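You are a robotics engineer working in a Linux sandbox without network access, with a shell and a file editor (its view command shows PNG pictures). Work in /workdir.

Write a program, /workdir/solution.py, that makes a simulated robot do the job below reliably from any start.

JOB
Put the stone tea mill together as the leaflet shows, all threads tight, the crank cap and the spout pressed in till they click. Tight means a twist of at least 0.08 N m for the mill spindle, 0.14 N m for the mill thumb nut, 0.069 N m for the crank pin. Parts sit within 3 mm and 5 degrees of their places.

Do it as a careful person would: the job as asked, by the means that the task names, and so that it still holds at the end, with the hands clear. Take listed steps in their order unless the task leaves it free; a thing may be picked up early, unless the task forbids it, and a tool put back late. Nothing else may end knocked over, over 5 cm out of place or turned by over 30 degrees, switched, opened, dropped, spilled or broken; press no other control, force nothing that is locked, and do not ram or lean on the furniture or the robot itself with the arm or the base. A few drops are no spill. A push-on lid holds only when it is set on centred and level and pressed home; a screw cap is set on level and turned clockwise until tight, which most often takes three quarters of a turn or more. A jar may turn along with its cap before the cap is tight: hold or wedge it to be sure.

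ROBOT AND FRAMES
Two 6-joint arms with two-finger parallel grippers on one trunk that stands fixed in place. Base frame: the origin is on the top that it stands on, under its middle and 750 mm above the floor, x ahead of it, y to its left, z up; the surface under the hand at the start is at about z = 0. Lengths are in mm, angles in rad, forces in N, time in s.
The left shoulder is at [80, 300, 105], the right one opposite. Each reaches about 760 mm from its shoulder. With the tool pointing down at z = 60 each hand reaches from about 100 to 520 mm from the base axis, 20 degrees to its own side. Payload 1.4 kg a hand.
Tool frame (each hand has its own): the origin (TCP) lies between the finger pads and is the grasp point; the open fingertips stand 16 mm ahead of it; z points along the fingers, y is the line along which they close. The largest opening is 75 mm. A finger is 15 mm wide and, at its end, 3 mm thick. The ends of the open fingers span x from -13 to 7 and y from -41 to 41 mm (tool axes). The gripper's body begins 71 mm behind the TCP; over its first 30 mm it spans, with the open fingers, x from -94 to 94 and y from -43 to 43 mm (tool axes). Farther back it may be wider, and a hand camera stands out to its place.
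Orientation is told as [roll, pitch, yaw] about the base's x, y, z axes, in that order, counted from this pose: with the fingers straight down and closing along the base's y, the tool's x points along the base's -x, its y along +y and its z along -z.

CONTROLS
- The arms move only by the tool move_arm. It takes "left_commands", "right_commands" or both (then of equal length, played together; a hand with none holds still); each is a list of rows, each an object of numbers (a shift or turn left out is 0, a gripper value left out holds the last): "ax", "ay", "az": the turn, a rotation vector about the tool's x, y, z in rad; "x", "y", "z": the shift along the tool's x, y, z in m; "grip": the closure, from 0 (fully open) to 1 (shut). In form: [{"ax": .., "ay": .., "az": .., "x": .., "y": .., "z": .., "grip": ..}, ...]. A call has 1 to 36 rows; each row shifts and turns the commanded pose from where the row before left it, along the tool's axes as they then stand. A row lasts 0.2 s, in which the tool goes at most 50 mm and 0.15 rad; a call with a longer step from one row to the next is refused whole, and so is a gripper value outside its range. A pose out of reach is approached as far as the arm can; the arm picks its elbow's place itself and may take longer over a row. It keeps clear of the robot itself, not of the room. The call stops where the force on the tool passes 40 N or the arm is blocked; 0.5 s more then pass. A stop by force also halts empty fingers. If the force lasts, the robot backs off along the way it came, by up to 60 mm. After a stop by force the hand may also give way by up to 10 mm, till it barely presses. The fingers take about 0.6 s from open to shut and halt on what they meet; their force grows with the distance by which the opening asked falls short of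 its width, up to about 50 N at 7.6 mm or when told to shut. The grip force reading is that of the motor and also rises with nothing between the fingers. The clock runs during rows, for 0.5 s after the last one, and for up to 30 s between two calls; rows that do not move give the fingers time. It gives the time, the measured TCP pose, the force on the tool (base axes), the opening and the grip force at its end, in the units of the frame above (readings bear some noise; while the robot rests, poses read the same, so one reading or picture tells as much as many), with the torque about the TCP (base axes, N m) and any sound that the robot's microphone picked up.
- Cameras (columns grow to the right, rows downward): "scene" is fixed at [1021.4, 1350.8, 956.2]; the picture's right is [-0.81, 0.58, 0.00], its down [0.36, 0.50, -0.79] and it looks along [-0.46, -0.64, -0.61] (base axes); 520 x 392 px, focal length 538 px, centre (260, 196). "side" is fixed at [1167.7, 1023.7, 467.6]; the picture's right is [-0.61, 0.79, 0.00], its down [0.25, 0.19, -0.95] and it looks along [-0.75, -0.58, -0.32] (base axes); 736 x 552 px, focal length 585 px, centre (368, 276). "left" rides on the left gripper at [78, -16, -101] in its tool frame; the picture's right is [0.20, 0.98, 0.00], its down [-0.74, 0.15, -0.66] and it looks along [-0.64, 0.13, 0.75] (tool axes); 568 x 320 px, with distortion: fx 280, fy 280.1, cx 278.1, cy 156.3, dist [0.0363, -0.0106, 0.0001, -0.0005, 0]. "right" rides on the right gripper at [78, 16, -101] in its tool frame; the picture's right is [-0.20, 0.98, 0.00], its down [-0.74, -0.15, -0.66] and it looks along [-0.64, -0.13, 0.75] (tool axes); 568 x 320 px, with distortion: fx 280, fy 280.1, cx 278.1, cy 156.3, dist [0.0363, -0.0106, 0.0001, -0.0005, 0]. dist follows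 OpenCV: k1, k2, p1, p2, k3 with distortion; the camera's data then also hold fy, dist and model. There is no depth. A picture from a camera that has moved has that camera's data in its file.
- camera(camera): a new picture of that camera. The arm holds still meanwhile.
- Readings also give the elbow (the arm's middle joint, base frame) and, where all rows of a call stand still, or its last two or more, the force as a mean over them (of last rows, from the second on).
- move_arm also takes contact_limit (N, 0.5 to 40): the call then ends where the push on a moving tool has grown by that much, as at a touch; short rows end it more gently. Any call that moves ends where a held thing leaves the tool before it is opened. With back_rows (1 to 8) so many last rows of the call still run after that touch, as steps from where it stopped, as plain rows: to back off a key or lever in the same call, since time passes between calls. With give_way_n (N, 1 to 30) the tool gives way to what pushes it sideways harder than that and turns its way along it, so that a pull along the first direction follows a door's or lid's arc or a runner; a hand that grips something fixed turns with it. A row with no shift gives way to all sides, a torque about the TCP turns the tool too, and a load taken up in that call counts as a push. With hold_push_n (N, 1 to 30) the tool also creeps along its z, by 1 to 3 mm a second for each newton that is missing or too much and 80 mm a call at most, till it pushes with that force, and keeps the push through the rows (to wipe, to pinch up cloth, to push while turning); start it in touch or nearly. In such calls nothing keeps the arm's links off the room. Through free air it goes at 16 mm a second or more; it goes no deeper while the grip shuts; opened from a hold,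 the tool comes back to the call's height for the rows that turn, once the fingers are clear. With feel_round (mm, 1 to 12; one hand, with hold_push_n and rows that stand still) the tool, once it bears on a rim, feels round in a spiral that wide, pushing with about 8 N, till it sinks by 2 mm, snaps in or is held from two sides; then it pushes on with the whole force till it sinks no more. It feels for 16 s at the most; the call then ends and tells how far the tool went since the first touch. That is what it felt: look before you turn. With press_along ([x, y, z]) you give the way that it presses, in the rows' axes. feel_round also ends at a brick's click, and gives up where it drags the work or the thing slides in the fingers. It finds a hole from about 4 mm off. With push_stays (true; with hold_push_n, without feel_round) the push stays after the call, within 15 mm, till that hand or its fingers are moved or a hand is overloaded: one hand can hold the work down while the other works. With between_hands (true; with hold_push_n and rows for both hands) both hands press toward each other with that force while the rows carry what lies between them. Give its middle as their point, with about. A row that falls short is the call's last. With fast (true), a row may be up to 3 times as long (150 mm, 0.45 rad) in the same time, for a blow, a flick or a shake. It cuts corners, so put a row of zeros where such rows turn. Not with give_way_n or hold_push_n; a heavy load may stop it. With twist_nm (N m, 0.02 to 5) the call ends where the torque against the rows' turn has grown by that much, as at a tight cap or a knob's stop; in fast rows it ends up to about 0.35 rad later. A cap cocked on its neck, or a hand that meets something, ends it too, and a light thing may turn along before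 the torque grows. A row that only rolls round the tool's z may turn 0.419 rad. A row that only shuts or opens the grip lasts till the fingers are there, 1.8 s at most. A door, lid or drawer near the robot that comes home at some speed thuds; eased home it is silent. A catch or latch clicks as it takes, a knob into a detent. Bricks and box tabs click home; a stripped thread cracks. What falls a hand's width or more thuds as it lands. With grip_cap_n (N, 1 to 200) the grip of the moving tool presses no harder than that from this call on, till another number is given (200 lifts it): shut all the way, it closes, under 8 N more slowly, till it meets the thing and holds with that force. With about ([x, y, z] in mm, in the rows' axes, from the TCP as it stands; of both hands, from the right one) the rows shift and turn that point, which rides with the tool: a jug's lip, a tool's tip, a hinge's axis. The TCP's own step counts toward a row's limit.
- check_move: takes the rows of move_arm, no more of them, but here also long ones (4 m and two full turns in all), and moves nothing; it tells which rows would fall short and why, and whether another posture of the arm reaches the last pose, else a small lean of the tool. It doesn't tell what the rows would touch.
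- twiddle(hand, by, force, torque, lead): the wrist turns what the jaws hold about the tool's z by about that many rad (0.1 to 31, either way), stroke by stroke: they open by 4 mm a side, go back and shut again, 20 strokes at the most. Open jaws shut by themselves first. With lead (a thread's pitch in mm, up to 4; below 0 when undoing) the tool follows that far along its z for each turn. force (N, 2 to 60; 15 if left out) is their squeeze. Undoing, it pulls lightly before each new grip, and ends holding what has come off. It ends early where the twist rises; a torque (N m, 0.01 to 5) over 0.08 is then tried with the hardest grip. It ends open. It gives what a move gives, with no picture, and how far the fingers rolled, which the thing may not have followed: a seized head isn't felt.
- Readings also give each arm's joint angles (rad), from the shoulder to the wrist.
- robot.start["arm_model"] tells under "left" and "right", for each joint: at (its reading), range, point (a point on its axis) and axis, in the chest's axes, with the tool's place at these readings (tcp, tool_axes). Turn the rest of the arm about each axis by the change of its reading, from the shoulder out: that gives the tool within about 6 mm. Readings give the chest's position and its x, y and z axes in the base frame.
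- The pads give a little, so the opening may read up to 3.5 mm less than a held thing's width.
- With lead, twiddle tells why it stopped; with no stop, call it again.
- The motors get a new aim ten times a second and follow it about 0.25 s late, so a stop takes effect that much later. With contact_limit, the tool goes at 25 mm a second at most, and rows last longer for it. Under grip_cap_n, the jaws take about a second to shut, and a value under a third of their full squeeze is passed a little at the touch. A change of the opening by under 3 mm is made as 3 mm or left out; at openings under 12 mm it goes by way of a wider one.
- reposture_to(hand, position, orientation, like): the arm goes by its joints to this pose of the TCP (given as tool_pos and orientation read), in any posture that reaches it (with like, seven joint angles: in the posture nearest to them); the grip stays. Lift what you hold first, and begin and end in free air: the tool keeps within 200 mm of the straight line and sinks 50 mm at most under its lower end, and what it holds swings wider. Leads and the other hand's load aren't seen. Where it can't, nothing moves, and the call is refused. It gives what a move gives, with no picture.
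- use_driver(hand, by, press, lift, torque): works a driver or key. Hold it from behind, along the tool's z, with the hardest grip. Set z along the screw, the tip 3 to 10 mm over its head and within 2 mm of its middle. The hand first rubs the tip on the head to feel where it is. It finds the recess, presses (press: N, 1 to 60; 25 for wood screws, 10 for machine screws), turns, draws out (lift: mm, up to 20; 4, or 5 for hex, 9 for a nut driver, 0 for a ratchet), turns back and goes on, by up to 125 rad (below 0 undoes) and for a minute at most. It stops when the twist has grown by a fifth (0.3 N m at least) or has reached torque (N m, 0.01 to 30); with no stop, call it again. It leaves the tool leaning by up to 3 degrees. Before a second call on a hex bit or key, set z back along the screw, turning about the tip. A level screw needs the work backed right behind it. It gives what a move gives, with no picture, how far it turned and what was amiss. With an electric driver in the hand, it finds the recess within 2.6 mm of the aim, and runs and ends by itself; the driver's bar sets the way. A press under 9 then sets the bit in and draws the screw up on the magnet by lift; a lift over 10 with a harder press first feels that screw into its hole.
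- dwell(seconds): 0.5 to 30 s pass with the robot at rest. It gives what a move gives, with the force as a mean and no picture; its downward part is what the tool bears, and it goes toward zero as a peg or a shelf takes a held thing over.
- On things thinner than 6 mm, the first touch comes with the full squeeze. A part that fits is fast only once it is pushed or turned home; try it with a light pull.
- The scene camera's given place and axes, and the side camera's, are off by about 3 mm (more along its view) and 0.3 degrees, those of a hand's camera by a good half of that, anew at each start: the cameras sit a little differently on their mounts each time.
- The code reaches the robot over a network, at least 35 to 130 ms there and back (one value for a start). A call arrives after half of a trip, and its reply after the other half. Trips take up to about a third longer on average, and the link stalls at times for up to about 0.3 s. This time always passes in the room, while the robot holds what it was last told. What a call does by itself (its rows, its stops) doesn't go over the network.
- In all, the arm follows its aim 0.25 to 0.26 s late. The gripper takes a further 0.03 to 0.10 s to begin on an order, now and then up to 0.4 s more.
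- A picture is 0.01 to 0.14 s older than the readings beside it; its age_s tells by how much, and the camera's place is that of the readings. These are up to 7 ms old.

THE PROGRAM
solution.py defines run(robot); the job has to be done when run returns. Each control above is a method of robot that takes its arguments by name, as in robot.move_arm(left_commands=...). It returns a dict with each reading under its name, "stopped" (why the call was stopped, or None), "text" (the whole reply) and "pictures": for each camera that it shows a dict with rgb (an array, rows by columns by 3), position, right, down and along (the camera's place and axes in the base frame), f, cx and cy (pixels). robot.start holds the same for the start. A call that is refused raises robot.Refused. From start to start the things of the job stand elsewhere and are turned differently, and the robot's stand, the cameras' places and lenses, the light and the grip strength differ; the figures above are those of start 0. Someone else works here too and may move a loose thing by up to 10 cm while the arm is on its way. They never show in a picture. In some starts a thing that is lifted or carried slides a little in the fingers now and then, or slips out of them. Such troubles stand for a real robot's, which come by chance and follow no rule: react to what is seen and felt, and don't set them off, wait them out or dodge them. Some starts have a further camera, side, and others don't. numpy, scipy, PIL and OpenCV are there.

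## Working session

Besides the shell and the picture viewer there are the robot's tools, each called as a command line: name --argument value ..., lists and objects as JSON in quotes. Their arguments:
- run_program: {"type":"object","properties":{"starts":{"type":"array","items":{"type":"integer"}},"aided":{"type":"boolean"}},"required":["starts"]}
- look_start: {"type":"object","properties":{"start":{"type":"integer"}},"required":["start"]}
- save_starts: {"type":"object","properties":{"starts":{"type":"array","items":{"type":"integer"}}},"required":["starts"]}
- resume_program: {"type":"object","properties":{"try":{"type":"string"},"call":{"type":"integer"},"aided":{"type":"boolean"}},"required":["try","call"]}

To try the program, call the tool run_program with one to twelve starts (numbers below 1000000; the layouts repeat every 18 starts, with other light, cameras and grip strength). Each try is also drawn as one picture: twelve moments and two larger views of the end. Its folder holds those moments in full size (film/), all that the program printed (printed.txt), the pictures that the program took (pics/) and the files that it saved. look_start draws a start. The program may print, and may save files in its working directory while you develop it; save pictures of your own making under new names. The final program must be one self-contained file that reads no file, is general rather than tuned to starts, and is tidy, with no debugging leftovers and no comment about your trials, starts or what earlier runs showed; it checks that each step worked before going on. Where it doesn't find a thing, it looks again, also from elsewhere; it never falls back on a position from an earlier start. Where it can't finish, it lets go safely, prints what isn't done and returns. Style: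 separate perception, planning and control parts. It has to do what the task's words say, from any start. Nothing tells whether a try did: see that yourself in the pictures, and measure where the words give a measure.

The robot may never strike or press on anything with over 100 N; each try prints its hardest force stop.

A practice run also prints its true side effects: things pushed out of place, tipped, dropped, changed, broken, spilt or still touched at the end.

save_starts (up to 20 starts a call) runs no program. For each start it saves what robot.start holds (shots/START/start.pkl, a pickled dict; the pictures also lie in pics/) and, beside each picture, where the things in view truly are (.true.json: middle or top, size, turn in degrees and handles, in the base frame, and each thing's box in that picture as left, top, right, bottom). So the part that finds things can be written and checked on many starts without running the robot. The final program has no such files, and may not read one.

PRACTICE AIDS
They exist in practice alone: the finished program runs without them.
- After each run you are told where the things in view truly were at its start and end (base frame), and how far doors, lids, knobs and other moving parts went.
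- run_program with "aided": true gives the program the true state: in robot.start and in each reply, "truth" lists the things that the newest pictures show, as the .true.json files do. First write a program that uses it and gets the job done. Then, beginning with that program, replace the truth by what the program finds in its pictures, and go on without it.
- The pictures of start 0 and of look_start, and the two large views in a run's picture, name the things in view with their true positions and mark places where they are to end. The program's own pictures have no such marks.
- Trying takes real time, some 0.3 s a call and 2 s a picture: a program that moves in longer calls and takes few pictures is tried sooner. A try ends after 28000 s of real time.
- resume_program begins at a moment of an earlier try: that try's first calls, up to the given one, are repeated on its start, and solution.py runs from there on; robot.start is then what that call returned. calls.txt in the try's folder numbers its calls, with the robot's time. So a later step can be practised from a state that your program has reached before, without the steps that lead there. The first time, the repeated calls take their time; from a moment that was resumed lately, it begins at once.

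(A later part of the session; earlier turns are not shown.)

run_program --starts '[18,19,25,26,30,32,21,22,23,24,27,31]' --aided true

```text
start 18: the program ran to its end; ended at 1108 s after 688 calls; force stops 0; side effects: none; picture: runs/013_start18/film.png
truly, at the start (base frame, mm): mill base middle [278.0, 500.0, 55.0], turned 89.0 degrees; brass sleeve middle [271.0, 318.0, 30.0], turned 93.0 degrees; runner stone middle [468.0, 688.0, 23.0], turned -112.0 degrees; crank grip middle [339.0, 321.0, 32.0], turned 93.0 degrees; copper hopper middle [117.0, 558.0, 25.0], turned 119.0 degrees; hopper lid middle [203.0, 826.0, 17.0], turned 74.0 degrees; powder bowl middle [517.0, 156.0, 17.0], turned 88.0 degrees; powder sieve middle [415.0, 155.0, 9.0], turned 69.0 degrees; mill spindle middle [275.0, 250.0, 40.0], turned 93.0 degrees; mill thumb nut middle [410.0, 256.0, 18.0], turned 93.0 degrees; crank pin middle [343.0, 253.0, 43.0], turned 93.0 degrees; crank cap middle [407.0, 324.0, 18.0], turned 93.0 degrees; bamboo spout middle [462.0, 421.0, 9.0], turned 103.0 degrees; paper cup middle [388.0, -292.0, 73.0], turned 102.0 degrees; peg board middle [341.0, 287.0, 10.0], turned 93.0 degrees; paper cup middle [397.0, -53.0, 73.0], turned 102.0 degrees
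truly, at the end (base frame, mm): mill base middle [278.0, 500.0, 55.0], turned 89.0 degrees; brass sleeve middle [277.0, 460.0, 120.0], turned 89.0 degrees; runner stone middle [282.0, 438.0, 123.0], turned 102.0 degrees; crank grip middle [294.0, 382.0, 160.0], turned 44.0 degrees; copper hopper middle [277.0, 461.0, 157.0], turned 90.0 degrees; hopper lid middle [277.0, 461.0, 192.0], turned 29.0 degrees; powder bowl middle [278.0, 585.0, 29.0], turned -136.0 degrees; powder sieve middle [277.0, 585.0, 48.0], turned -151.0 degrees; mill spindle middle [277.0, 460.0, 130.0], turned 119.0 degrees; mill thumb nut middle [277.0, 460.0, 156.0], turned 119.0 degrees; crank pin middle [294.0, 382.0, 159.0], turned 130.0 degrees; crank cap middle [284.0, 174.0, -20.0], turned 88.0 degrees; bamboo spout middle [539.0, 416.0, 9.0], turned 113.0 degrees; paper cup middle [388.0, -292.0, 73.0], turned 102.0 degrees; peg board middle [337.0, 287.0, 10.0], turned 93.0 degrees; paper cup middle [397.0, -53.0, 73.0], turned 102.0 degrees
SURVEY t 93.8 seen 0.89
DONE mill spindle call 163 t 310 in mill (-0.0,0.0,100.2) tilt 0.3 yaw 30 misfit (0.0,0.2,0.5) | truth ([277.0, 460.0, 130.0], 0, 119.0)
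DONE brass sleeve call 188 t 340 in mill (0.2,-0.5,100.0) tilt 1.7 yaw -0 misfit (0.7,-0.3,1.6) | truth ([277.0, 460.0, 120.0], 0, 89.0)
DONE runner stone call 254 t 427 in mill (0.1,-0.0,100.2) tilt 0.5 yaw 1 misfit (0.3,-0.1,0.4) | truth ([277.0, 438.0, 123.0], 0, 91.0)
DONE mill thumb nut call 385 t 670 in mill (0.1,-0.3,146.7) tilt 0.9 yaw 30 misfit (0.3,0.4,0.9) | truth ([277.0, 460.0, 156.0], 0, 119.0)
DONE crank pin call 523 t 910 in mill (-78.6,-13.8,126.5) tilt 0.2 yaw 39 misfit (0.5,1.8,0.4) | truth ([291.0, 381.0, 159.0], 0, 127.0)
DONE crank grip call 549 t 940 in mill (-77.7,-17.4,139.4) tilt 3.2 yaw -45 misfit (3.7,0.5,3.1) | truth ([294.0, 382.0, 160.0], 0, 44.0)
TROUBLE crank cap the crank cap isn't where it was call 570
DONE copper hopper call 598 t 999 in mill (0.7,0.3,132.0) tilt 0.1 yaw -0 misfit (0.5,0.7,0.3) | truth ([277.0, 460.0, 157.0], 0, 90.0)
DONE hopper lid call 623 t 1027 in mill (0.8,0.7,175.5) tilt 0.1 yaw -60 misfit (0.3,0.3,0.2) | truth ([277.0, 461.0, 192.0], 0, 29.0)
DONE powder bowl call 651 t 1060 in mill (123.7,0.6,13.0) tilt 0.2 yaw 135 misfit (0.7,1.0,0.3) | truth ([278.0, 585.0, 29.0], 0, -136.0)
DONE powder sieve call 679 t 1094 in mill (124.8,1.1,39.7) tilt 0.1 yaw 120 misfit (0.9,-0.4,0.3) | truth ([277.0, 585.0, 48.0], 0, -151.0)
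TROUBLE bamboo spout the bamboo spout isn't where it was call 684

start 19: the program ran to its end; ended at 1193 s after 739 calls; force stops 0; side effects: none; picture: runs/013_start19/film.png
truly, at the start (base frame, mm): mill base middle [315.0, -73.0, 55.0], turned -93.0 degrees; brass sleeve middle [320.0, 112.0, 30.0], turned -89.0 degrees; runner stone middle [229.0, -313.0, 23.0], turned 96.0 degrees; crank grip middle [252.0, 111.0, 32.0], turned -89.0 degrees; copper hopper middle [506.0, -213.0, 25.0], turned -112.0 degrees; hopper lid middle [441.0, -339.0, 17.0], turned -107.0 degrees; powder bowl middle [75.0, 122.0, 17.0], turned -107.0 degrees; powder sieve middle [169.0, 262.0, 9.0], turned -106.0 degrees; mill spindle middle [319.0, 180.0, 40.0], turned -89.0 degrees; mill thumb nut middle [183.0, 177.0, 18.0], turned -89.0 degrees; crank pin middle [251.0, 179.0, 43.0], turned -89.0 degrees; crank cap middle [184.0, 109.0, 18.0], turned -89.0 degrees; bamboo spout middle [178.0, -129.0, 9.0], turned -115.0 degrees; peg board middle [251.0, 145.0, 10.0], turned -89.0 degrees; paper cup middle [203.0, 453.0, 73.0], turned -78.0 degrees; leaflet middle [665.0, -126.0, 133.0], turned -89.0 degrees
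truly, at the end (base frame, mm): mill base middle [315.0, -73.0, 55.0], turned -93.0 degrees; brass sleeve middle [318.0, -33.0, 120.0], turned -93.0 degrees; runner stone middle [320.0, -10.0, 123.0], turned -97.0 degrees; crank grip middle [327.0, 46.0, 160.0], turned -64.0 degrees; copper hopper middle [317.0, -33.0, 157.0], turned -80.0 degrees; hopper lid middle [317.0, -33.0, 192.0], turned -64.0 degrees; powder bowl middle [311.0, -156.0, 29.0], turned -139.0 degrees; powder sieve middle [169.0, 262.0, 9.0], turned -106.0 degrees; mill spindle middle [317.0, -33.0, 130.0], turned -109.0 degrees; mill thumb nut middle [317.0, -33.0, 156.0], turned -123.0 degrees; crank pin middle [327.0, 47.0, 159.0], turned -113.0 degrees; crank cap middle [279.0, 67.0, 10.0], turned 5.0 degrees; bamboo spout middle [313.0, -114.0, 73.0], turned -94.0 degrees; paper cup middle [203.0, 453.0, 73.0], turned -78.0 degrees; paper cup middle [212.0, 692.0, 73.0], turned -80.0 degrees; peg board middle [251.0, 143.0, 10.0], turned -90.0 degrees
SURVEY t 93.1 seen 0.87
DONE mill spindle call 149 t 302 in mill (0.0,-0.0,100.0) tilt 0.4 yaw -15 misfit (0.0,0.0,0.4) | truth ([318.0, -33.0, 130.0], 0, -109.0)
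DONE brass sleeve call 174 t 328 in mill (-0.4,0.8,100.1) tilt 1.8 yaw -0 misfit (1.0,-0.0,1.8) | truth ([318.0, -33.0, 120.0], 0, -93.0)
DONE runner stone call 256 t 444 in mill (0.6,0.3,100.2) tilt 0.4 yaw -1 misfit (0.7,0.5,0.3) | truth ([319.0, -11.0, 123.0], 0, -93.0)
DONE mill thumb nut call 387 t 688 in mill (-0.5,0.3,146.2) tilt 1.0 yaw -30 misfit (0.1,0.6,1.0) | truth ([318.0, -33.0, 156.0], 0, -123.0)
DONE crank pin call 546 t 957 in mill (-79.8,4.5,126.0) tilt 0.3 yaw -17 misfit (0.7,1.9,0.2) | truth ([327.0, 47.0, 159.0], 0, -113.0)
DONE crank grip call 570 t 985 in mill (-81.2,5.7,137.9) tilt 1.3 yaw 30 misfit (1.6,-0.3,1.3) | truth ([327.0, 47.0, 160.0], 0, -64.0)
TROUBLE crank cap the crank cap isn't where it was call 597
DONE copper hopper call 626 t 1049 in mill (0.3,0.7,131.9) tilt 0.1 yaw 14 misfit (0.4,0.7,0.1) | truth ([317.0, -33.0, 157.0], 0, -80.0)
DONE hopper lid call 649 t 1076 in mill (0.5,-0.1,175.0) tilt 0.2 yaw 30 misfit (0.8,0.1,0.1) | truth ([317.0, -33.0, 192.0], 0, -64.0)
DONE powder bowl call 674 t 1106 in mill (124.9,0.0,12.8) tilt 0.2 yaw -45 misfit (0.9,0.8,0.2) | truth ([311.0, -156.0, 29.0], 0, -139.0)
TROUBLE powder sieve the right arm stopped: out of reach call 680
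DONE bamboo spout call 737 t 1190 in mill (82.1,0.6,65.3) tilt 0.4 yaw 1 misfit (0.7,2.0,0.6) | truth ([313.0, -114.0, 73.0], 0, -94.0)

start 25: the program ran to its end; ended at 1134 s after 726 calls; force stops 0; side effects: none; picture: runs/013_start25/film.png
truly, at the start (base frame, mm): mill base middle [299.0, -403.0, 55.0], turned -93.0 degrees; brass sleeve middle [330.0, -189.0, 30.0], turned -90.0 degrees; runner stone middle [246.0, -647.0, 23.0], turned 88.0 degrees; crank grip middle [262.0, -189.0, 32.0], turned -90.0 degrees; copper hopper middle [503.0, -525.0, 25.0], turned -76.0 degrees; hopper lid middle [445.0, -619.0, 17.0], turned -124.0 degrees; powder bowl middle [199.0, -43.0, 17.0], turned -92.0 degrees; powder sieve middle [281.0, -29.0, 9.0], turned -95.0 degrees; mill spindle middle [330.0, -121.0, 40.0], turned -90.0 degrees; mill thumb nut middle [194.0, -121.0, 18.0], turned -90.0 degrees; crank pin middle [262.0, -121.0, 43.0], turned -90.0 degrees; crank cap middle [194.0, -189.0, 18.0], turned -90.0 degrees; bamboo spout middle [152.0, -475.0, 9.0], turned -64.0 degrees; paper cup middle [212.0, 392.0, 73.0], turned -80.0 degrees; peg board middle [262.0, -155.0, 10.0], turned -90.0 degrees; paper cup middle [203.0, 153.0, 73.0], turned -78.0 degrees
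truly, at the end (base frame, mm): mill base middle [298.0, -403.0, 55.0], turned -93.0 degrees; brass sleeve middle [301.0, -363.0, 120.0], turned -124.0 degrees; runner stone middle [308.0, -342.0, 123.0], turned -109.0 degrees; crank grip middle [326.0, -288.0, 160.0], turned -108.0 degrees; copper hopper middle [301.0, -364.0, 157.0], turned -62.0 degrees; hopper lid middle [301.0, -363.0, 192.0], turned -108.0 degrees; powder bowl middle [295.0, -487.0, 29.0], turned 85.0 degrees; powder sieve middle [295.0, -487.0, 48.0], turned 86.0 degrees; mill spindle middle [301.0, -363.0, 130.0], turned -139.0 degrees; mill thumb nut middle [301.0, -363.0, 156.0], turned -153.0 degrees; crank pin middle [327.0, -288.0, 159.0], turned -153.0 degrees; crank cap middle [292.0, -258.0, 8.0], turned -144.0 degrees; bamboo spout middle [296.0, -447.0, 74.0], turned -94.0 degrees; paper cup middle [212.0, 392.0, 73.0], turned -80.0 degrees; paper cup middle [203.0, 153.0, 73.0], turned -78.0 degrees; peg board middle [260.0, -156.0, 10.0], turned -90.0 degrees
SURVEY t 86.7 seen 0.87
DONE mill spindle call 150 t 289 in mill (0.1,-0.2,99.8) tilt 0.1 yaw -45 misfit (0.2,-0.2,0.1) | truth ([301.0, -363.0, 130.0], 0, -139.0)
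DONE brass sleeve call 173 t 315 in mill (0.1,1.1,99.8) tilt 1.3 yaw -31 misfit (1.2,-0.2,1.4) | truth ([301.0, -363.0, 120.0], 0, -124.0)
DONE runner stone call 235 t 394 in mill (0.4,-0.4,100.1) tilt 0.5 yaw -1 misfit (0.3,0.4,0.4) | truth ([302.0, -341.0, 123.0], 0, -95.0)
DONE mill thumb nut call 362 t 629 in mill (0.3,0.0,146.0) tilt 1.4 yaw -60 misfit (0.1,0.3,1.3) | truth ([301.0, -363.0, 156.0], 0, -153.0)
DONE crank pin call 505 t 876 in mill (-76.5,21.4,126.7) tilt 0.0 yaw -59 misfit (0.7,2.3,0.2) | truth ([327.0, -288.0, 159.0], 0, -153.0)
DONE crank grip call 529 t 903 in mill (-76.7,22.9,137.2) tilt 0.1 yaw -15 misfit (1.5,-1.8,0.2) | truth ([326.0, -288.0, 160.0], 0, -108.0)
TROUBLE crank cap the crank cap isn't where it was call 554
DONE copper hopper call 582 t 963 in mill (0.8,0.4,131.9) tilt 0.2 yaw 30 misfit (0.7,0.7,0.3) | truth ([301.0, -364.0, 157.0], 0, -62.0)
DONE hopper lid call 606 t 990 in mill (0.5,0.1,174.6) tilt 0.1 yaw -15 misfit (0.4,-0.2,0.1) | truth ([301.0, -363.0, 192.0], 0, -108.0)
DONE powder bowl call 634 t 1025 in mill (124.9,0.7,12.8) tilt 0.3 yaw 180 misfit (1.1,0.8,0.5) | truth ([294.0, -488.0, 29.0], 0, 87.0)
DONE powder sieve call 679 t 1077 in mill (123.5,1.1,39.5) tilt 0.2 yaw 180 misfit (1.4,-0.3,0.3) | truth ([295.0, -487.0, 48.0], 0, 86.0)
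TROUBLE bamboo spout the bamboo spout doesn't click call 722

start 26: the program ran to its end; ended at 1092 s after 722 calls; force stops 0; side effects: none; picture: runs/013_start26/film.png
truly, at the start (base frame, mm): mill base middle [296.0, -142.0, 55.0], turned -92.0 degrees; brass sleeve middle [317.0, 33.0, 30.0], turned -98.0 degrees; runner stone middle [197.0, -396.0, 23.0], turned 100.0 degrees; crank grip middle [250.0, 43.0, 32.0], turned -98.0 degrees; copper hopper middle [475.0, -289.0, 25.0], turned -106.0 degrees; hopper lid middle [420.0, -382.0, 17.0], turned -96.0 degrees; powder bowl middle [194.0, 248.0, 17.0], turned -67.0 degrees; powder sieve middle [282.0, 205.0, 9.0], turned -90.0 degrees; mill spindle middle [327.0, 101.0, 40.0], turned -98.0 degrees; mill thumb nut middle [192.0, 120.0, 18.0], turned -98.0 degrees; crank pin middle [260.0, 110.0, 43.0], turned -98.0 degrees; crank cap middle [183.0, 53.0, 18.0], turned -98.0 degrees; bamboo spout middle [157.0, -222.0, 9.0], turned -67.0 degrees; paper cup middle [203.0, 403.0, 73.0], turned -78.0 degrees; peg board middle [255.0, 77.0, 10.0], turned -98.0 degrees; leaflet middle [703.0, -127.0, 133.0], turned -88.0 degrees
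truly, at the end (base frame, mm): mill base middle [295.0, -143.0, 55.0], turned -92.0 degrees; brass sleeve middle [297.0, -103.0, 120.0], turned -47.0 degrees; runner stone middle [296.0, -80.0, 123.0], turned -88.0 degrees; crank grip middle [294.0, -23.0, 160.0], turned -47.0 degrees; copper hopper middle [297.0, -103.0, 157.0], turned -62.0 degrees; hopper lid middle [297.0, -102.0, 192.0], turned -47.0 degrees; powder bowl middle [293.0, -226.0, 29.0], turned -91.0 degrees; powder sieve middle [293.0, -226.0, 48.0], turned -92.0 degrees; mill spindle middle [297.0, -103.0, 130.0], turned -107.0 degrees; mill thumb nut middle [297.0, -103.0, 156.0], turned -137.0 degrees; crank pin middle [294.0, -23.0, 159.0], turned -118.0 degrees; crank cap middle [329.0, -438.0, -20.0], turned -89.0 degrees; bamboo spout middle [294.0, -184.0, 73.0], turned -93.0 degrees; paper cup middle [203.0, 403.0, 73.0], turned -78.0 degrees
SURVEY t 86.5 seen 0.87
DONE mill spindle call 154 t 284 in mill (-0.2,-0.1,99.6) tilt 0.8 yaw -15 misfit (0.2,-0.4,0.8) | truth ([297.0, -103.0, 130.0], 0, -107.0)
DONE brass sleeve call 179 t 311 in mill (-0.7,1.1,99.7) tilt 1.4 yaw 45 misfit (1.4,-0.4,1.3) | truth ([297.0, -102.0, 120.0], 0, -47.0)
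DONE runner stone call 242 t 391 in mill (0.3,0.1,100.3) tilt 0.2 yaw -1 misfit (0.3,0.2,0.2) | truth ([298.0, -80.0, 123.0], 0, -93.0)
DONE mill thumb nut call 385 t 638 in mill (-0.3,0.4,146.2) tilt 0.8 yaw -45 misfit (0.7,0.1,0.7) | truth ([297.0, -103.0, 156.0], 0, -137.0)
DONE crank pin call 528 t 866 in mill (-79.4,-5.9,126.1) tilt 0.6 yaw -25 misfit (0.6,1.8,0.7) | truth ([294.0, -23.0, 159.0], 0, -118.0)
DONE crank grip call 557 t 898 in mill (-82.4,-4.4,137.5) tilt 1.9 yaw 45 misfit (3.4,-0.9,1.8) | truth ([294.0, -23.0, 160.0], 0, -47.0)
TROUBLE crank cap the crank cap isn't where it was call 578
DONE copper hopper call 603 t 951 in mill (0.7,0.3,132.0) tilt 0.1 yaw 30 misfit (0.4,0.7,0.0) | truth ([296.0, -103.0, 157.0], 0, -62.0)
DONE hopper lid call 630 t 979 in mill (0.1,0.7,175.1) tilt 0.1 yaw 45 misfit (0.7,0.1,0.0) | truth ([297.0, -102.0, 192.0], 0, -47.0)
DONE powder bowl call 656 t 1010 in mill (123.7,1.5,11.8) tilt 0.1 yaw 0 misfit (1.5,-0.2,0.1) | truth ([293.0, -227.0, 29.0], 0, -92.0)
DONE powder sieve call 684 t 1043 in mill (124.0,1.3,39.4) tilt 0.2 yaw 0 misfit (0.7,-0.3,0.2) | truth ([293.0, -226.0, 48.0], 0, -92.0)
DONE bamboo spout call 720 t 1089 in mill (81.5,0.4,65.3) tilt 0.3 yaw 1 misfit (1.1,2.0,0.1) | truth ([294.0, -184.0, 73.0], 0, -93.0)

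start 30: the program ran to its end; ended at 301 s after 159 calls; force stops 0; side effects: none; picture: runs/013_start30/film.png
truly, at the start (base frame, mm): mill base middle [316.0, -195.0, 55.0], turned -89.0 degrees; brass sleeve middle [312.0, -4.0, 30.0], turned -85.0 degrees; runner stone middle [190.0, -455.0, 23.0], turned 104.0 degrees; crank grip middle [244.0, -9.0, 32.0], turned -85.0 degrees; copper hopper middle [477.0, -362.0, 25.0], turned -96.0 degrees; hopper lid middle [456.0, -455.0, 17.0], turned -118.0 degrees; powder bowl middle [202.0, 197.0, 17.0], turned -107.0 degrees; powder sieve middle [282.0, 155.0, 9.0], turned -90.0 degrees; mill spindle middle [307.0, 64.0, 40.0], turned -85.0 degrees; mill thumb nut middle [171.0, 53.0, 18.0], turned -85.0 degrees; crank pin middle [239.0, 58.0, 43.0], turned -85.0 degrees; crank cap middle [177.0, -15.0, 18.0], turned -85.0 degrees; bamboo spout middle [168.0, -165.0, 9.0], turned -121.0 degrees; paper cup middle [203.0, 353.0, 73.0], turned -78.0 degrees; leaflet middle [693.0, -190.0, 133.0], turned -90.0 degrees; peg board middle [242.0, 24.0, 10.0], turned -85.0 degrees
truly, at the end (base frame, mm): mill base middle [315.0, -195.0, 55.0], turned -89.0 degrees; brass sleeve middle [312.0, -4.0, 30.0], turned -85.0 degrees; runner stone middle [190.0, -455.0, 23.0], turned 104.0 degrees; crank grip middle [244.0, -10.0, 32.0], turned -85.0 degrees; copper hopper middle [477.0, -362.0, 25.0], turned -96.0 degrees; hopper lid middle [456.0, -455.0, 17.0], turned -118.0 degrees; powder bowl middle [202.0, 197.0, 17.0], turned -107.0 degrees; powder sieve middle [282.0, 155.0, 9.0], turned -90.0 degrees; mill spindle middle [315.0, -155.0, 130.0], turned -97.0 degrees; mill thumb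 nut middle [171.0, 53.0, 18.0], turned -85.0 degrees; crank pin middle [239.0, 58.0, 43.0], turned -85.0 degrees; crank cap middle [177.0, -15.0, 18.0], turned -85.0 degrees; bamboo spout middle [168.0, -165.0, 9.0], turned -121.0 degrees; paper cup middle [203.0, 353.0, 73.0], turned -78.0 degrees; paper cup middle [212.0, 592.0, 73.0], turned -80.0 degrees
SURVEY t 87.7 seen 0.87
TROUBLE mill spindle the right arm stopped: out of reach call 157

start 32: the program ran to its end; ended at 1173 s after 731 calls; force stops 0; side effects: none; picture: runs/013_start32/film.png
truly, at the start (base frame, mm): mill base middle [292.0, 508.0, 55.0], turned 86.0 degrees; brass sleeve middle [282.0, 299.0, 30.0], turned 86.0 degrees; runner stone middle [388.0, 747.0, 23.0], turned -107.0 degrees; crank grip middle [350.0, 295.0, 32.0], turned 86.0 degrees; copper hopper middle [215.0, 690.0, 25.0], turned 90.0 degrees; hopper lid middle [204.0, 770.0, 17.0], turned 95.0 degrees; powder bowl middle [516.0, 180.0, 17.0], turned 112.0 degrees; powder sieve middle [362.0, 140.0, 9.0], turned 104.0 degrees; mill spindle middle [278.0, 231.0, 40.0], turned 86.0 degrees; mill thumb nut middle [413.0, 223.0, 18.0], turned 86.0 degrees; crank pin middle [345.0, 227.0, 43.0], turned 86.0 degrees; crank cap middle [418.0, 290.0, 18.0], turned 86.0 degrees; bamboo spout middle [470.0, 516.0, 9.0], turned 117.0 degrees; paper cup middle [388.0, -292.0, 73.0], turned 100.0 degrees; peg board middle [348.0, 261.0, 10.0], turned 86.0 degrees; paper cup middle [397.0, -53.0, 73.0], turned 102.0 degrees
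truly, at the end (base frame, mm): mill base middle [292.0, 507.0, 55.0], turned 86.0 degrees; brass sleeve middle [289.0, 467.0, 120.0], turned 116.0 degrees; runner stone middle [285.0, 446.0, 123.0], turned 79.0 degrees; crank grip middle [274.0, 390.0, 160.0], turned 102.0 degrees; copper hopper middle [289.0, 467.0, 157.0], turned 72.0 degrees; hopper lid middle [290.0, 468.0, 192.0], turned 56.0 degrees; powder bowl middle [298.0, 592.0, 29.0], turned -124.0 degrees; powder sieve middle [298.0, 591.0, 48.0], turned -110.0 degrees; mill spindle middle [289.0, 468.0, 130.0], turned 116.0 degrees; mill thumb nut middle [289.0, 468.0, 156.0], turned 131.0 degrees; crank pin middle [274.0, 389.0, 159.0], turned 122.0 degrees; crank cap middle [274.0, 389.0, 191.0], turned 115.0 degrees; bamboo spout middle [297.0, 569.0, 67.0], turned 84.0 degrees; paper cup middle [388.0, -292.0, 73.0], turned 100.0 degrees; peg board middle [345.0, 262.0, 10.0], turned 86.0 degrees; leaflet middle [42.0, 628.0, 133.0], turned 94.0 degrees
SURVEY t 91.6 seen 0.88
DONE mill spindle call 161 t 333 in mill (0.0,0.1,100.3) tilt 0.5 yaw 30 misfit (0.1,0.3,0.6) | truth ([289.0, 468.0, 130.0], 0, 116.0)
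DONE brass sleeve call 188 t 363 in mill (0.3,-0.2,100.2) tilt 2.0 yaw 30 misfit (0.4,-0.2,2.0) | truth ([289.0, 467.0, 120.0], 0, 116.0)
DONE runner stone call 252 t 449 in mill (-0.1,-0.5,100.0) tilt 0.5 yaw 2 misfit (0.6,-0.2,0.5) | truth ([289.0, 445.0, 123.0], 0, 88.0)
DONE mill thumb nut call 388 t 695 in mill (0.4,-0.0,146.6) tilt 1.5 yaw 45 misfit (0.3,0.5,1.4) | truth ([289.0, 468.0, 156.0], 0, 131.0)
DONE crank pin call 517 t 925 in mill (-79.2,10.6,126.7) tilt 0.2 yaw 36 misfit (0.7,2.2,0.2) | truth ([274.0, 389.0, 159.0], 0, 122.0)
DONE crank grip call 542 t 953 in mill (-78.4,9.0,138.4) tilt 1.2 yaw 16 misfit (1.6,-0.4,1.1) | truth ([274.0, 389.0, 160.0], 0, 101.0)
DONE crank cap call 587 t 1008 in mill (-77.7,8.4,183.5) tilt 1.4 yaw 30 misfit (2.2,0.8,1.4) | truth ([274.0, 389.0, 191.0], 0, 115.0)
DONE copper hopper call 618 t 1040 in mill (0.3,-0.8,132.3) tilt 0.1 yaw -15 misfit (0.4,1.0,0.2) | truth ([289.0, 467.0, 157.0], 0, 72.0)
DONE hopper lid call 642 t 1067 in mill (0.2,-0.6,175.6) tilt 0.2 yaw -30 misfit (0.2,0.2,0.2) | truth ([290.0, 468.0, 192.0], 0, 56.0)
DONE powder bowl call 670 t 1100 in mill (124.1,-0.7,13.0) tilt 0.2 yaw 150 misfit (0.7,1.0,0.4) | truth ([297.0, 592.0, 29.0], 0, -124.0)
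DONE powder sieve call 702 t 1139 in mill (124.0,-0.7,39.7) tilt 0.1 yaw 165 misfit (0.1,-0.7,0.2) | truth ([298.0, 591.0, 48.0], 0, -110.0)
TROUBLE bamboo spout the bamboo spout isn't where it was call 727

start 21: the program ran to its end; ended at 223 s after 141 calls; force stops 0; side effects: none; picture: runs/013_start21/film.png
truly, at the start (base frame, mm): mill base middle [279.0, 495.0, 55.0], turned 89.0 degrees; brass sleeve middle [275.0, 304.0, 30.0], turned 92.0 degrees; runner stone middle [425.0, 747.0, 23.0], turned -117.0 degrees; crank grip middle [343.0, 306.0, 32.0], turned 92.0 degrees; copper hopper middle [131.0, 655.0, 25.0], turned 101.0 degrees; hopper lid middle [167.0, 811.0, 17.0], turned 109.0 degrees; powder bowl middle [471.0, 155.0, 17.0], turned 85.0 degrees; powder sieve middle [318.0, 122.0, 9.0], turned 120.0 degrees; mill spindle middle [277.0, 236.0, 40.0], turned 92.0 degrees; mill thumb nut middle [413.0, 239.0, 18.0], turned 92.0 degrees; crank pin middle [345.0, 238.0, 43.0], turned 92.0 degrees; crank cap middle [411.0, 307.0, 18.0], turned 92.0 degrees; bamboo spout middle [430.0, 470.0, 9.0], turned 69.0 degrees; paper cup middle [392.0, -292.0, 73.0], turned 89.0 degrees; peg board middle [344.0, 272.0, 10.0], turned 92.0 degrees; paper cup middle [397.0, -53.0, 73.0], turned 102.0 degrees
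truly, at the end (base frame, mm): mill base middle [279.0, 495.0, 55.0], turned 90.0 degrees; brass sleeve middle [275.0, 304.0, 30.0], turned 92.0 degrees; runner stone middle [425.0, 747.0, 23.0], turned -117.0 degrees; crank grip middle [343.0, 306.0, 32.0], turned 92.0 degrees; copper hopper middle [131.0, 655.0, 25.0], turned 101.0 degrees; hopper lid middle [167.0, 811.0, 17.0], turned 109.0 degrees; powder bowl middle [280.0, 580.0, 29.0], turned -136.0 degrees; powder sieve middle [280.0, 580.0, 48.0], turned -88.0 degrees; mill spindle middle [277.0, 236.0, 40.0], turned 92.0 degrees; mill thumb nut middle [413.0, 239.0, 18.0], turned 92.0 degrees; crank pin middle [345.0, 238.0, 43.0], turned 92.0 degrees; crank cap middle [411.0, 307.0, 18.0], turned 92.0 degrees; bamboo spout middle [279.0, 536.0, 84.0], turned 89.0 degrees; paper cup middle [392.0, -292.0, 73.0], turned 89.0 degrees; peg board middle [344.0, 272.0, 10.0], turned 92.0 degrees; paper cup middle [397.0, -53.0, 73.0], turned 102.0 degrees
SURVEY t 92.0 seen 0.87
DONE powder bowl call 70 t 129 in mill (124.3,-0.4,13.4) tilt 0.2 yaw 135 misfit (0.5,1.4,0.2) | truth ([280.0, 580.0, 29.0], 0, -135.0)
DONE powder sieve call 93 t 160 in mill (125.3,-0.3,39.5) tilt 0.1 yaw -180 misfit (0.9,-1.1,0.1) | truth ([280.0, 580.0, 48.0], 0, -88.0)
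TROUBLE bamboo spout the left arm stopped: stopped in row 6 (left hand): the held thing left the tool; the commanded pose is now the measured one call 137

start 22: the program ran to its end; ended at 190 s after 123 calls; force stops 0; side effects: none; picture: runs/013_start22/film.png
truly, at the start (base frame, mm): mill base middle [278.0, 576.0, 55.0], turned 89.0 degrees; brass sleeve middle [277.0, 404.0, 30.0], turned 89.0 degrees; runner stone middle [379.0, 850.0, 23.0], turned -106.0 degrees; crank grip middle [345.0, 403.0, 32.0], turned 89.0 degrees; copper hopper middle [136.0, 787.0, 25.0], turned 53.0 degrees; hopper lid middle [147.0, 906.0, 17.0], turned 101.0 degrees; powder bowl middle [447.0, 238.0, 17.0], turned 116.0 degrees; powder sieve middle [335.0, 254.0, 9.0], turned 89.0 degrees; mill spindle middle [275.0, 336.0, 40.0], turned 89.0 degrees; mill thumb nut middle [411.0, 334.0, 18.0], turned 89.0 degrees; crank pin middle [343.0, 335.0, 43.0], turned 89.0 degrees; crank cap middle [413.0, 402.0, 18.0], turned 89.0 degrees; bamboo spout middle [444.0, 541.0, 9.0], turned 110.0 degrees; paper cup middle [388.0, -192.0, 73.0], turned 100.0 degrees; peg board middle [344.0, 369.0, 10.0], turned 89.0 degrees; paper cup middle [397.0, 47.0, 73.0], turned 102.0 degrees
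truly, at the end (base frame, mm): mill base middle [278.0, 576.0, 55.0], turned 89.0 degrees; brass sleeve middle [277.0, 404.0, 30.0], turned 89.0 degrees; runner stone middle [379.0, 850.0, 23.0], turned -106.0 degrees; crank grip middle [345.0, 403.0, 32.0], turned 89.0 degrees; copper hopper middle [136.0, 787.0, 25.0], turned 53.0 degrees; hopper lid middle [147.0, 906.0, 17.0], turned 101.0 degrees; powder bowl middle [279.0, 661.0, 29.0], turned -121.0 degrees; powder sieve middle [279.0, 661.0, 48.0], turned -151.0 degrees; mill spindle middle [275.0, 336.0, 40.0], turned 89.0 degrees; mill thumb nut middle [411.0, 334.0, 18.0], turned 89.0 degrees; crank pin middle [343.0, 335.0, 43.0], turned 89.0 degrees; crank cap middle [413.0, 402.0, 18.0], turned 89.0 degrees; bamboo spout middle [277.0, 617.0, 83.0], turned 90.0 degrees; peg board middle [344.0, 369.0, 10.0], turned 89.0 degrees; paper cup middle [388.0, -192.0, 73.0], turned 100.0 degrees; paper cup middle [397.0, 47.0, 73.0], turned 102.0 degrees
SURVEY t 87.3 seen 0.88
DONE powder bowl call 70 t 124 in mill (124.1,-0.7,13.2) tilt 0.2 yaw 150 misfit (0.8,1.2,0.2) | truth ([279.0, 661.0, 29.0], 0, -121.0)
DONE powder sieve call 93 t 155 in mill (124.5,-0.4,39.5) tilt 0.1 yaw 120 misfit (0.5,-1.1,0.0) | truth ([279.0, 661.0, 48.0], 0, -151.0)
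TROUBLE bamboo spout the bamboo spout isn't where it was call 119

start 23: the program ran to its end; ended at 216 s after 134 calls; force stops 0; side effects: none; picture: runs/013_start23/film.png
truly, at the start (base frame, mm): mill base middle [281.0, 568.0, 55.0], turned 94.0 degrees; brass sleeve middle [270.0, 389.0, 30.0], turned 90.0 degrees; runner stone middle [375.0, 833.0, 23.0], turned -112.0 degrees; crank grip middle [338.0, 389.0, 32.0], turned 90.0 degrees; copper hopper middle [102.0, 700.0, 25.0], turned 117.0 degrees; hopper lid middle [193.0, 828.0, 17.0], turned 102.0 degrees; powder bowl middle [402.0, 239.0, 17.0], turned 110.0 degrees; powder sieve middle [316.0, 202.0, 9.0], turned 82.0 degrees; mill spindle middle [270.0, 321.0, 40.0], turned 90.0 degrees; mill thumb nut middle [406.0, 321.0, 18.0], turned 90.0 degrees; crank pin middle [338.0, 321.0, 43.0], turned 90.0 degrees; crank cap middle [406.0, 389.0, 18.0], turned 90.0 degrees; bamboo spout middle [470.0, 546.0, 9.0], turned 76.0 degrees; paper cup middle [388.0, -192.0, 73.0], turned 100.0 degrees; peg board middle [338.0, 355.0, 10.0], turned 90.0 degrees; paper cup middle [397.0, 47.0, 73.0], turned 102.0 degrees
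truly, at the end (base frame, mm): mill base middle [281.0, 568.0, 55.0], turned 94.0 degrees; brass sleeve middle [270.0, 389.0, 30.0], turned 90.0 degrees; runner stone middle [375.0, 833.0, 23.0], turned -112.0 degrees; crank grip middle [338.0, 389.0, 32.0], turned 90.0 degrees; copper hopper middle [102.0, 700.0, 25.0], turned 117.0 degrees; hopper lid middle [193.0, 828.0, 17.0], turned 102.0 degrees; powder bowl middle [274.0, 653.0, 29.0], turned -115.0 degrees; powder sieve middle [314.0, 200.0, 9.0], turned 79.0 degrees; mill spindle middle [270.0, 321.0, 40.0], turned 90.0 degrees; mill thumb nut middle [406.0, 321.0, 18.0], turned 90.0 degrees; crank pin middle [338.0, 321.0, 43.0], turned 90.0 degrees; crank cap middle [406.0, 389.0, 18.0], turned 90.0 degrees; bamboo spout middle [280.0, 640.0, 49.0], turned 109.0 degrees; paper cup middle [388.0, -192.0, 73.0], turned 100.0 degrees; peg board middle [338.0, 355.0, 10.0], turned 90.0 degrees; paper cup middle [397.0, 47.0, 73.0], turned 102.0 degrees
SURVEY t 91.2 seen 0.88
DONE powder bowl call 75 t 137 in mill (124.2,-0.3,13.2) tilt 0.1 yaw 150 misfit (0.3,1.2,0.1) | truth ([274.0, 653.0, 29.0], 0, -115.0)
TROUBLE powder sieve the left arm stopped: stopped in row 1 (left hand): the held thing left the tool; the commanded pose is now the measured one call 85
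TROUBLE bamboo spout the bamboo spout isn't where it was call 130

start 24: the program ran to its end; ended at 230 s after 145 calls; force stops 0; side effects: none; picture: runs/013_start24/film.png
truly, at the start (base frame, mm): mill base middle [304.0, 593.0, 55.0], turned 92.0 degrees; brass sleeve middle [286.0, 411.0, 30.0], turned 84.0 degrees; runner stone middle [461.0, 833.0, 23.0], turned -69.0 degrees; crank grip middle [354.0, 404.0, 32.0], turned 84.0 degrees; copper hopper middle [91.0, 676.0, 25.0], turned 54.0 degrees; hopper lid middle [169.0, 817.0, 17.0], turned 93.0 degrees; powder bowl middle [430.0, 214.0, 17.0], turned 99.0 degrees; powder sieve middle [318.0, 237.0, 9.0], turned 88.0 degrees; mill spindle middle [279.0, 344.0, 40.0], turned 84.0 degrees; mill thumb nut middle [414.0, 330.0, 18.0], turned 84.0 degrees; crank pin middle [347.0, 337.0, 43.0], turned 84.0 degrees; crank cap middle [421.0, 397.0, 18.0], turned 84.0 degrees; bamboo spout middle [448.0, 583.0, 9.0], turned 126.0 degrees; paper cup middle [388.0, -192.0, 73.0], turned 100.0 degrees; peg board middle [350.0, 370.0, 10.0], turned 84.0 degrees; paper cup middle [397.0, 47.0, 73.0], turned 102.0 degrees
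truly, at the end (base frame, mm): mill base middle [304.0, 593.0, 55.0], turned 92.0 degrees; brass sleeve middle [286.0, 411.0, 30.0], turned 84.0 degrees; runner stone middle [461.0, 833.0, 23.0], turned -69.0 degrees; crank grip middle [354.0, 404.0, 32.0], turned 84.0 degrees; copper hopper middle [91.0, 676.0, 25.0], turned 54.0 degrees; hopper lid middle [169.0, 817.0, 17.0], turned 93.0 degrees; powder bowl middle [302.0, 677.0, 29.0], turned -134.0 degrees; powder sieve middle [302.0, 677.0, 48.0], turned -133.0 degrees; mill spindle middle [279.0, 344.0, 40.0], turned 84.0 degrees; mill thumb nut middle [414.0, 330.0, 18.0], turned 84.0 degrees; crank pin middle [347.0, 337.0, 43.0], turned 84.0 degrees; crank cap middle [421.0, 397.0, 18.0], turned 84.0 degrees; bamboo spout middle [306.0, 655.0, 70.0], turned 82.0 degrees; peg board middle [350.0, 370.0, 10.0], turned 84.0 degrees; paper cup middle [388.0, -192.0, 73.0], turned 100.0 degrees; paper cup middle [397.0, 47.0, 73.0], turned 102.0 degrees
SURVEY t 88.9 seen 0.86
DONE powder bowl call 71 t 128 in mill (123.3,0.2,13.3) tilt 0.1 yaw 135 misfit (0.8,1.3,0.1) | truth ([301.0, 677.0, 29.0], 0, -134.0)
DONE powder sieve call 95 t 160 in mill (124.3,0.3,39.3) tilt 0.1 yaw 135 misfit (0.7,-1.2,0.1) | truth ([302.0, 677.0, 48.0], 0, -133.0)
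TROUBLE bamboo spout the bamboo spout isn't where it was call 141

start 27: the program ran to its end; ended at 207 s after 138 calls; force stops 0; side effects: none; picture: runs/013_start27/film.png
truly, at the start (base frame, mm): mill base middle [308.0, 574.0, 55.0], turned 91.0 degrees; brass sleeve middle [270.0, 389.0, 30.0], turned 90.0 degrees; runner stone middle [432.0, 839.0, 23.0], turned -115.0 degrees; crank grip middle [338.0, 389.0, 32.0], turned 90.0 degrees; copper hopper middle [137.0, 708.0, 25.0], turned 58.0 degrees; hopper lid middle [157.0, 875.0, 17.0], turned 113.0 degrees; powder bowl middle [404.0, 215.0, 17.0], turned 117.0 degrees; powder sieve middle [318.0, 245.0, 9.0], turned 90.0 degrees; mill spindle middle [270.0, 321.0, 40.0], turned 90.0 degrees; mill thumb nut middle [406.0, 321.0, 18.0], turned 90.0 degrees; crank pin middle [338.0, 321.0, 43.0], turned 90.0 degrees; crank cap middle [406.0, 389.0, 18.0], turned 90.0 degrees; bamboo spout middle [445.0, 550.0, 9.0], turned 116.0 degrees; paper cup middle [388.0, -192.0, 73.0], turned 100.0 degrees; peg board middle [338.0, 355.0, 10.0], turned 90.0 degrees; paper cup middle [397.0, 47.0, 73.0], turned 102.0 degrees
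truly, at the end (base frame, mm): mill base middle [308.0, 574.0, 55.0], turned 91.0 degrees; brass sleeve middle [270.0, 389.0, 30.0], turned 90.0 degrees; runner stone middle [432.0, 839.0, 23.0], turned -115.0 degrees; crank grip middle [338.0, 389.0, 32.0], turned 90.0 degrees; copper hopper middle [137.0, 708.0, 25.0], turned 58.0 degrees; hopper lid middle [157.0, 875.0, 17.0], turned 113.0 degrees; powder bowl middle [308.0, 657.0, 29.0], turned -105.0 degrees; powder sieve middle [308.0, 657.0, 48.0], turned -119.0 degrees; mill spindle middle [270.0, 321.0, 40.0], turned 90.0 degrees; mill thumb nut middle [406.0, 321.0, 18.0], turned 90.0 degrees; crank pin middle [338.0, 321.0, 43.0], turned 90.0 degrees; crank cap middle [406.0, 389.0, 18.0], turned 90.0 degrees; bamboo spout middle [309.0, 633.0, 71.0], turned 82.0 degrees; paper cup middle [388.0, -192.0, 73.0], turned 100.0 degrees; peg board middle [338.0, 355.0, 10.0], turned 90.0 degrees; paper cup middle [397.0, 47.0, 73.0], turned 102.0 degrees
SURVEY t 73.5 seen 0.88
DONE powder bowl call 68 t 116 in mill (124.0,-0.1,11.4) tilt 0.3 yaw 165 misfit (0.1,-0.6,0.4) | truth ([308.0, 657.0, 29.0], 0, -105.0)
DONE powder sieve call 90 t 147 in mill (123.3,-0.7,39.4) tilt 0.1 yaw 150 misfit (0.1,-0.0,0.2) | truth ([308.0, 657.0, 48.0], 0, -119.0)
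TROUBLE bamboo spout the bamboo spout isn't where it was call 134

start 31: the program ran to its end; ended at 200 s after 110 calls; force stops 0; side effects: none; picture: runs/013_start31/film.png
truly, at the start (base frame, mm): mill base middle [256.0, -143.0, 55.0], turned -89.0 degrees; brass sleeve middle [266.0, 38.0, 30.0], turned -87.0 degrees; runner stone middle [182.0, -379.0, 23.0], turned 102.0 degrees; crank grip middle [198.0, 35.0, 32.0], turned -87.0 degrees; copper hopper middle [363.0, -328.0, 25.0], turned -111.0 degrees; hopper lid middle [375.0, -459.0, 17.0], turned -120.0 degrees; powder bowl middle [20.0, 139.0, 17.0], turned -61.0 degrees; powder sieve middle [188.0, 217.0, 9.0], turned -81.0 degrees; mill spindle middle [262.0, 106.0, 40.0], turned -87.0 degrees; mill thumb nut middle [126.0, 99.0, 18.0], turned -87.0 degrees; crank pin middle [194.0, 103.0, 43.0], turned -87.0 degrees; crank cap middle [130.0, 31.0, 18.0], turned -87.0 degrees; bamboo spout middle [101.0, -177.0, 9.0], turned -80.0 degrees; leaflet middle [622.0, -192.0, 133.0], turned -90.0 degrees; paper cup middle [153.0, 403.0, 73.0], turned -78.0 degrees; peg board middle [196.0, 69.0, 10.0], turned -87.0 degrees
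truly, at the end (base frame, mm): mill base middle [256.0, -143.0, 55.0], turned -89.0 degrees; brass sleeve middle [266.0, 38.0, 30.0], turned -87.0 degrees; runner stone middle [182.0, -379.0, 23.0], turned 102.0 degrees; crank grip middle [198.0, 35.0, 32.0], turned -87.0 degrees; copper hopper middle [363.0, -328.0, 25.0], turned -111.0 degrees; hopper lid middle [375.0, -459.0, 17.0], turned -120.0 degrees; powder bowl middle [259.0, -226.0, 29.0], turned -104.0 degrees; powder sieve middle [259.0, -227.0, 48.0], turned -93.0 degrees; mill spindle middle [262.0, 106.0, 40.0], turned -87.0 degrees; mill thumb nut middle [126.0, 99.0, 18.0], turned -87.0 degrees; crank pin middle [194.0, 103.0, 43.0], turned -87.0 degrees; crank cap middle [130.0, 31.0, 18.0], turned -87.0 degrees; bamboo spout middle [101.0, -177.0, 9.0], turned -80.0 degrees; paper cup middle [153.0, 403.0, 73.0], turned -78.0 degrees; paper cup middle [162.0, 642.0, 73.0], turned -80.0 degrees; leaflet middle [622.0, -192.0, 133.0], turned -90.0 degrees
SURVEY t 100.4 seen 0.88
DONE powder bowl call 75 t 142 in mill (124.4,-0.0,12.9) tilt 0.1 yaw -15 misfit (0.4,0.9,0.2) | truth ([259.0, -226.0, 29.0], 0, -104.0)
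DONE powder sieve call 98 t 175 in mill (123.7,1.1,39.5) tilt 0.2 yaw 0 misfit (1.4,-0.9,0.2) | truth ([259.0, -227.0, 48.0], 0, -93.0)
TROUBLE bamboo spout the left arm stopped: out of reach call 106
```

```bash
cd /workdir; pkill -f "sleep 60"; pkill -f "tmp/mon.txt"; awk 'NR%8==1' tmp/mon.txt | head -40; ls -la --time-style=+%T runs/013_*/log.txt runs/013_*/survey.pkl | awk '{print $6,$7}' | sort
```

```text
12:16:48 305 1 0
12:24:48 1405 25 12
12:32:49 962 15 12
12:40:49 785 11 12
12:48:50 758 11 12
12:56:50 767 11 12
13:04:51 766 11 12
13:12:51 776 11 12
13:20:51 767 11 12
13:28:52 560 7 12
Terminated                 sleep 60
12:22:11 runs/013_start27/survey.pkl
12:22:40 runs/013_start22/survey.pkl
12:22:57 runs/013_start21/survey.pkl
12:23:04 runs/013_start26/survey.pkl
12:23:05 runs/013_start18/survey.pkl
12:23:13 runs/013_start25/survey.pkl
12:23:26 runs/013_start19/survey.pkl
12:23:36 runs/013_start30/survey.pkl
12:23:40 runs/013_start31/survey.pkl
12:23:47 runs/013_start23/survey.pkl
12:23:49 runs/013_start32/survey.pkl
12:23:50 runs/013_start24/survey.pkl
12:29:45 runs/013_start22/log.txt
12:29:50 runs/013_start31/log.txt
12:31:13 runs/013_start27/log.txt
12:31:35 runs/013_start23/log.txt
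12:32:03 runs/013_start21/log.txt
12:33:09 runs/013_start24/log.txt
12:36:48 runs/013_start30/log.txt
13:27:07 runs/013_start26/log.txt
13:28:31 runs/013_start18/log.txt
13:28:48 runs/013_start25/log.txt
13:31:06 runs/013_start32/log.txt
13:31:30 runs/013_start19/log.txt
```

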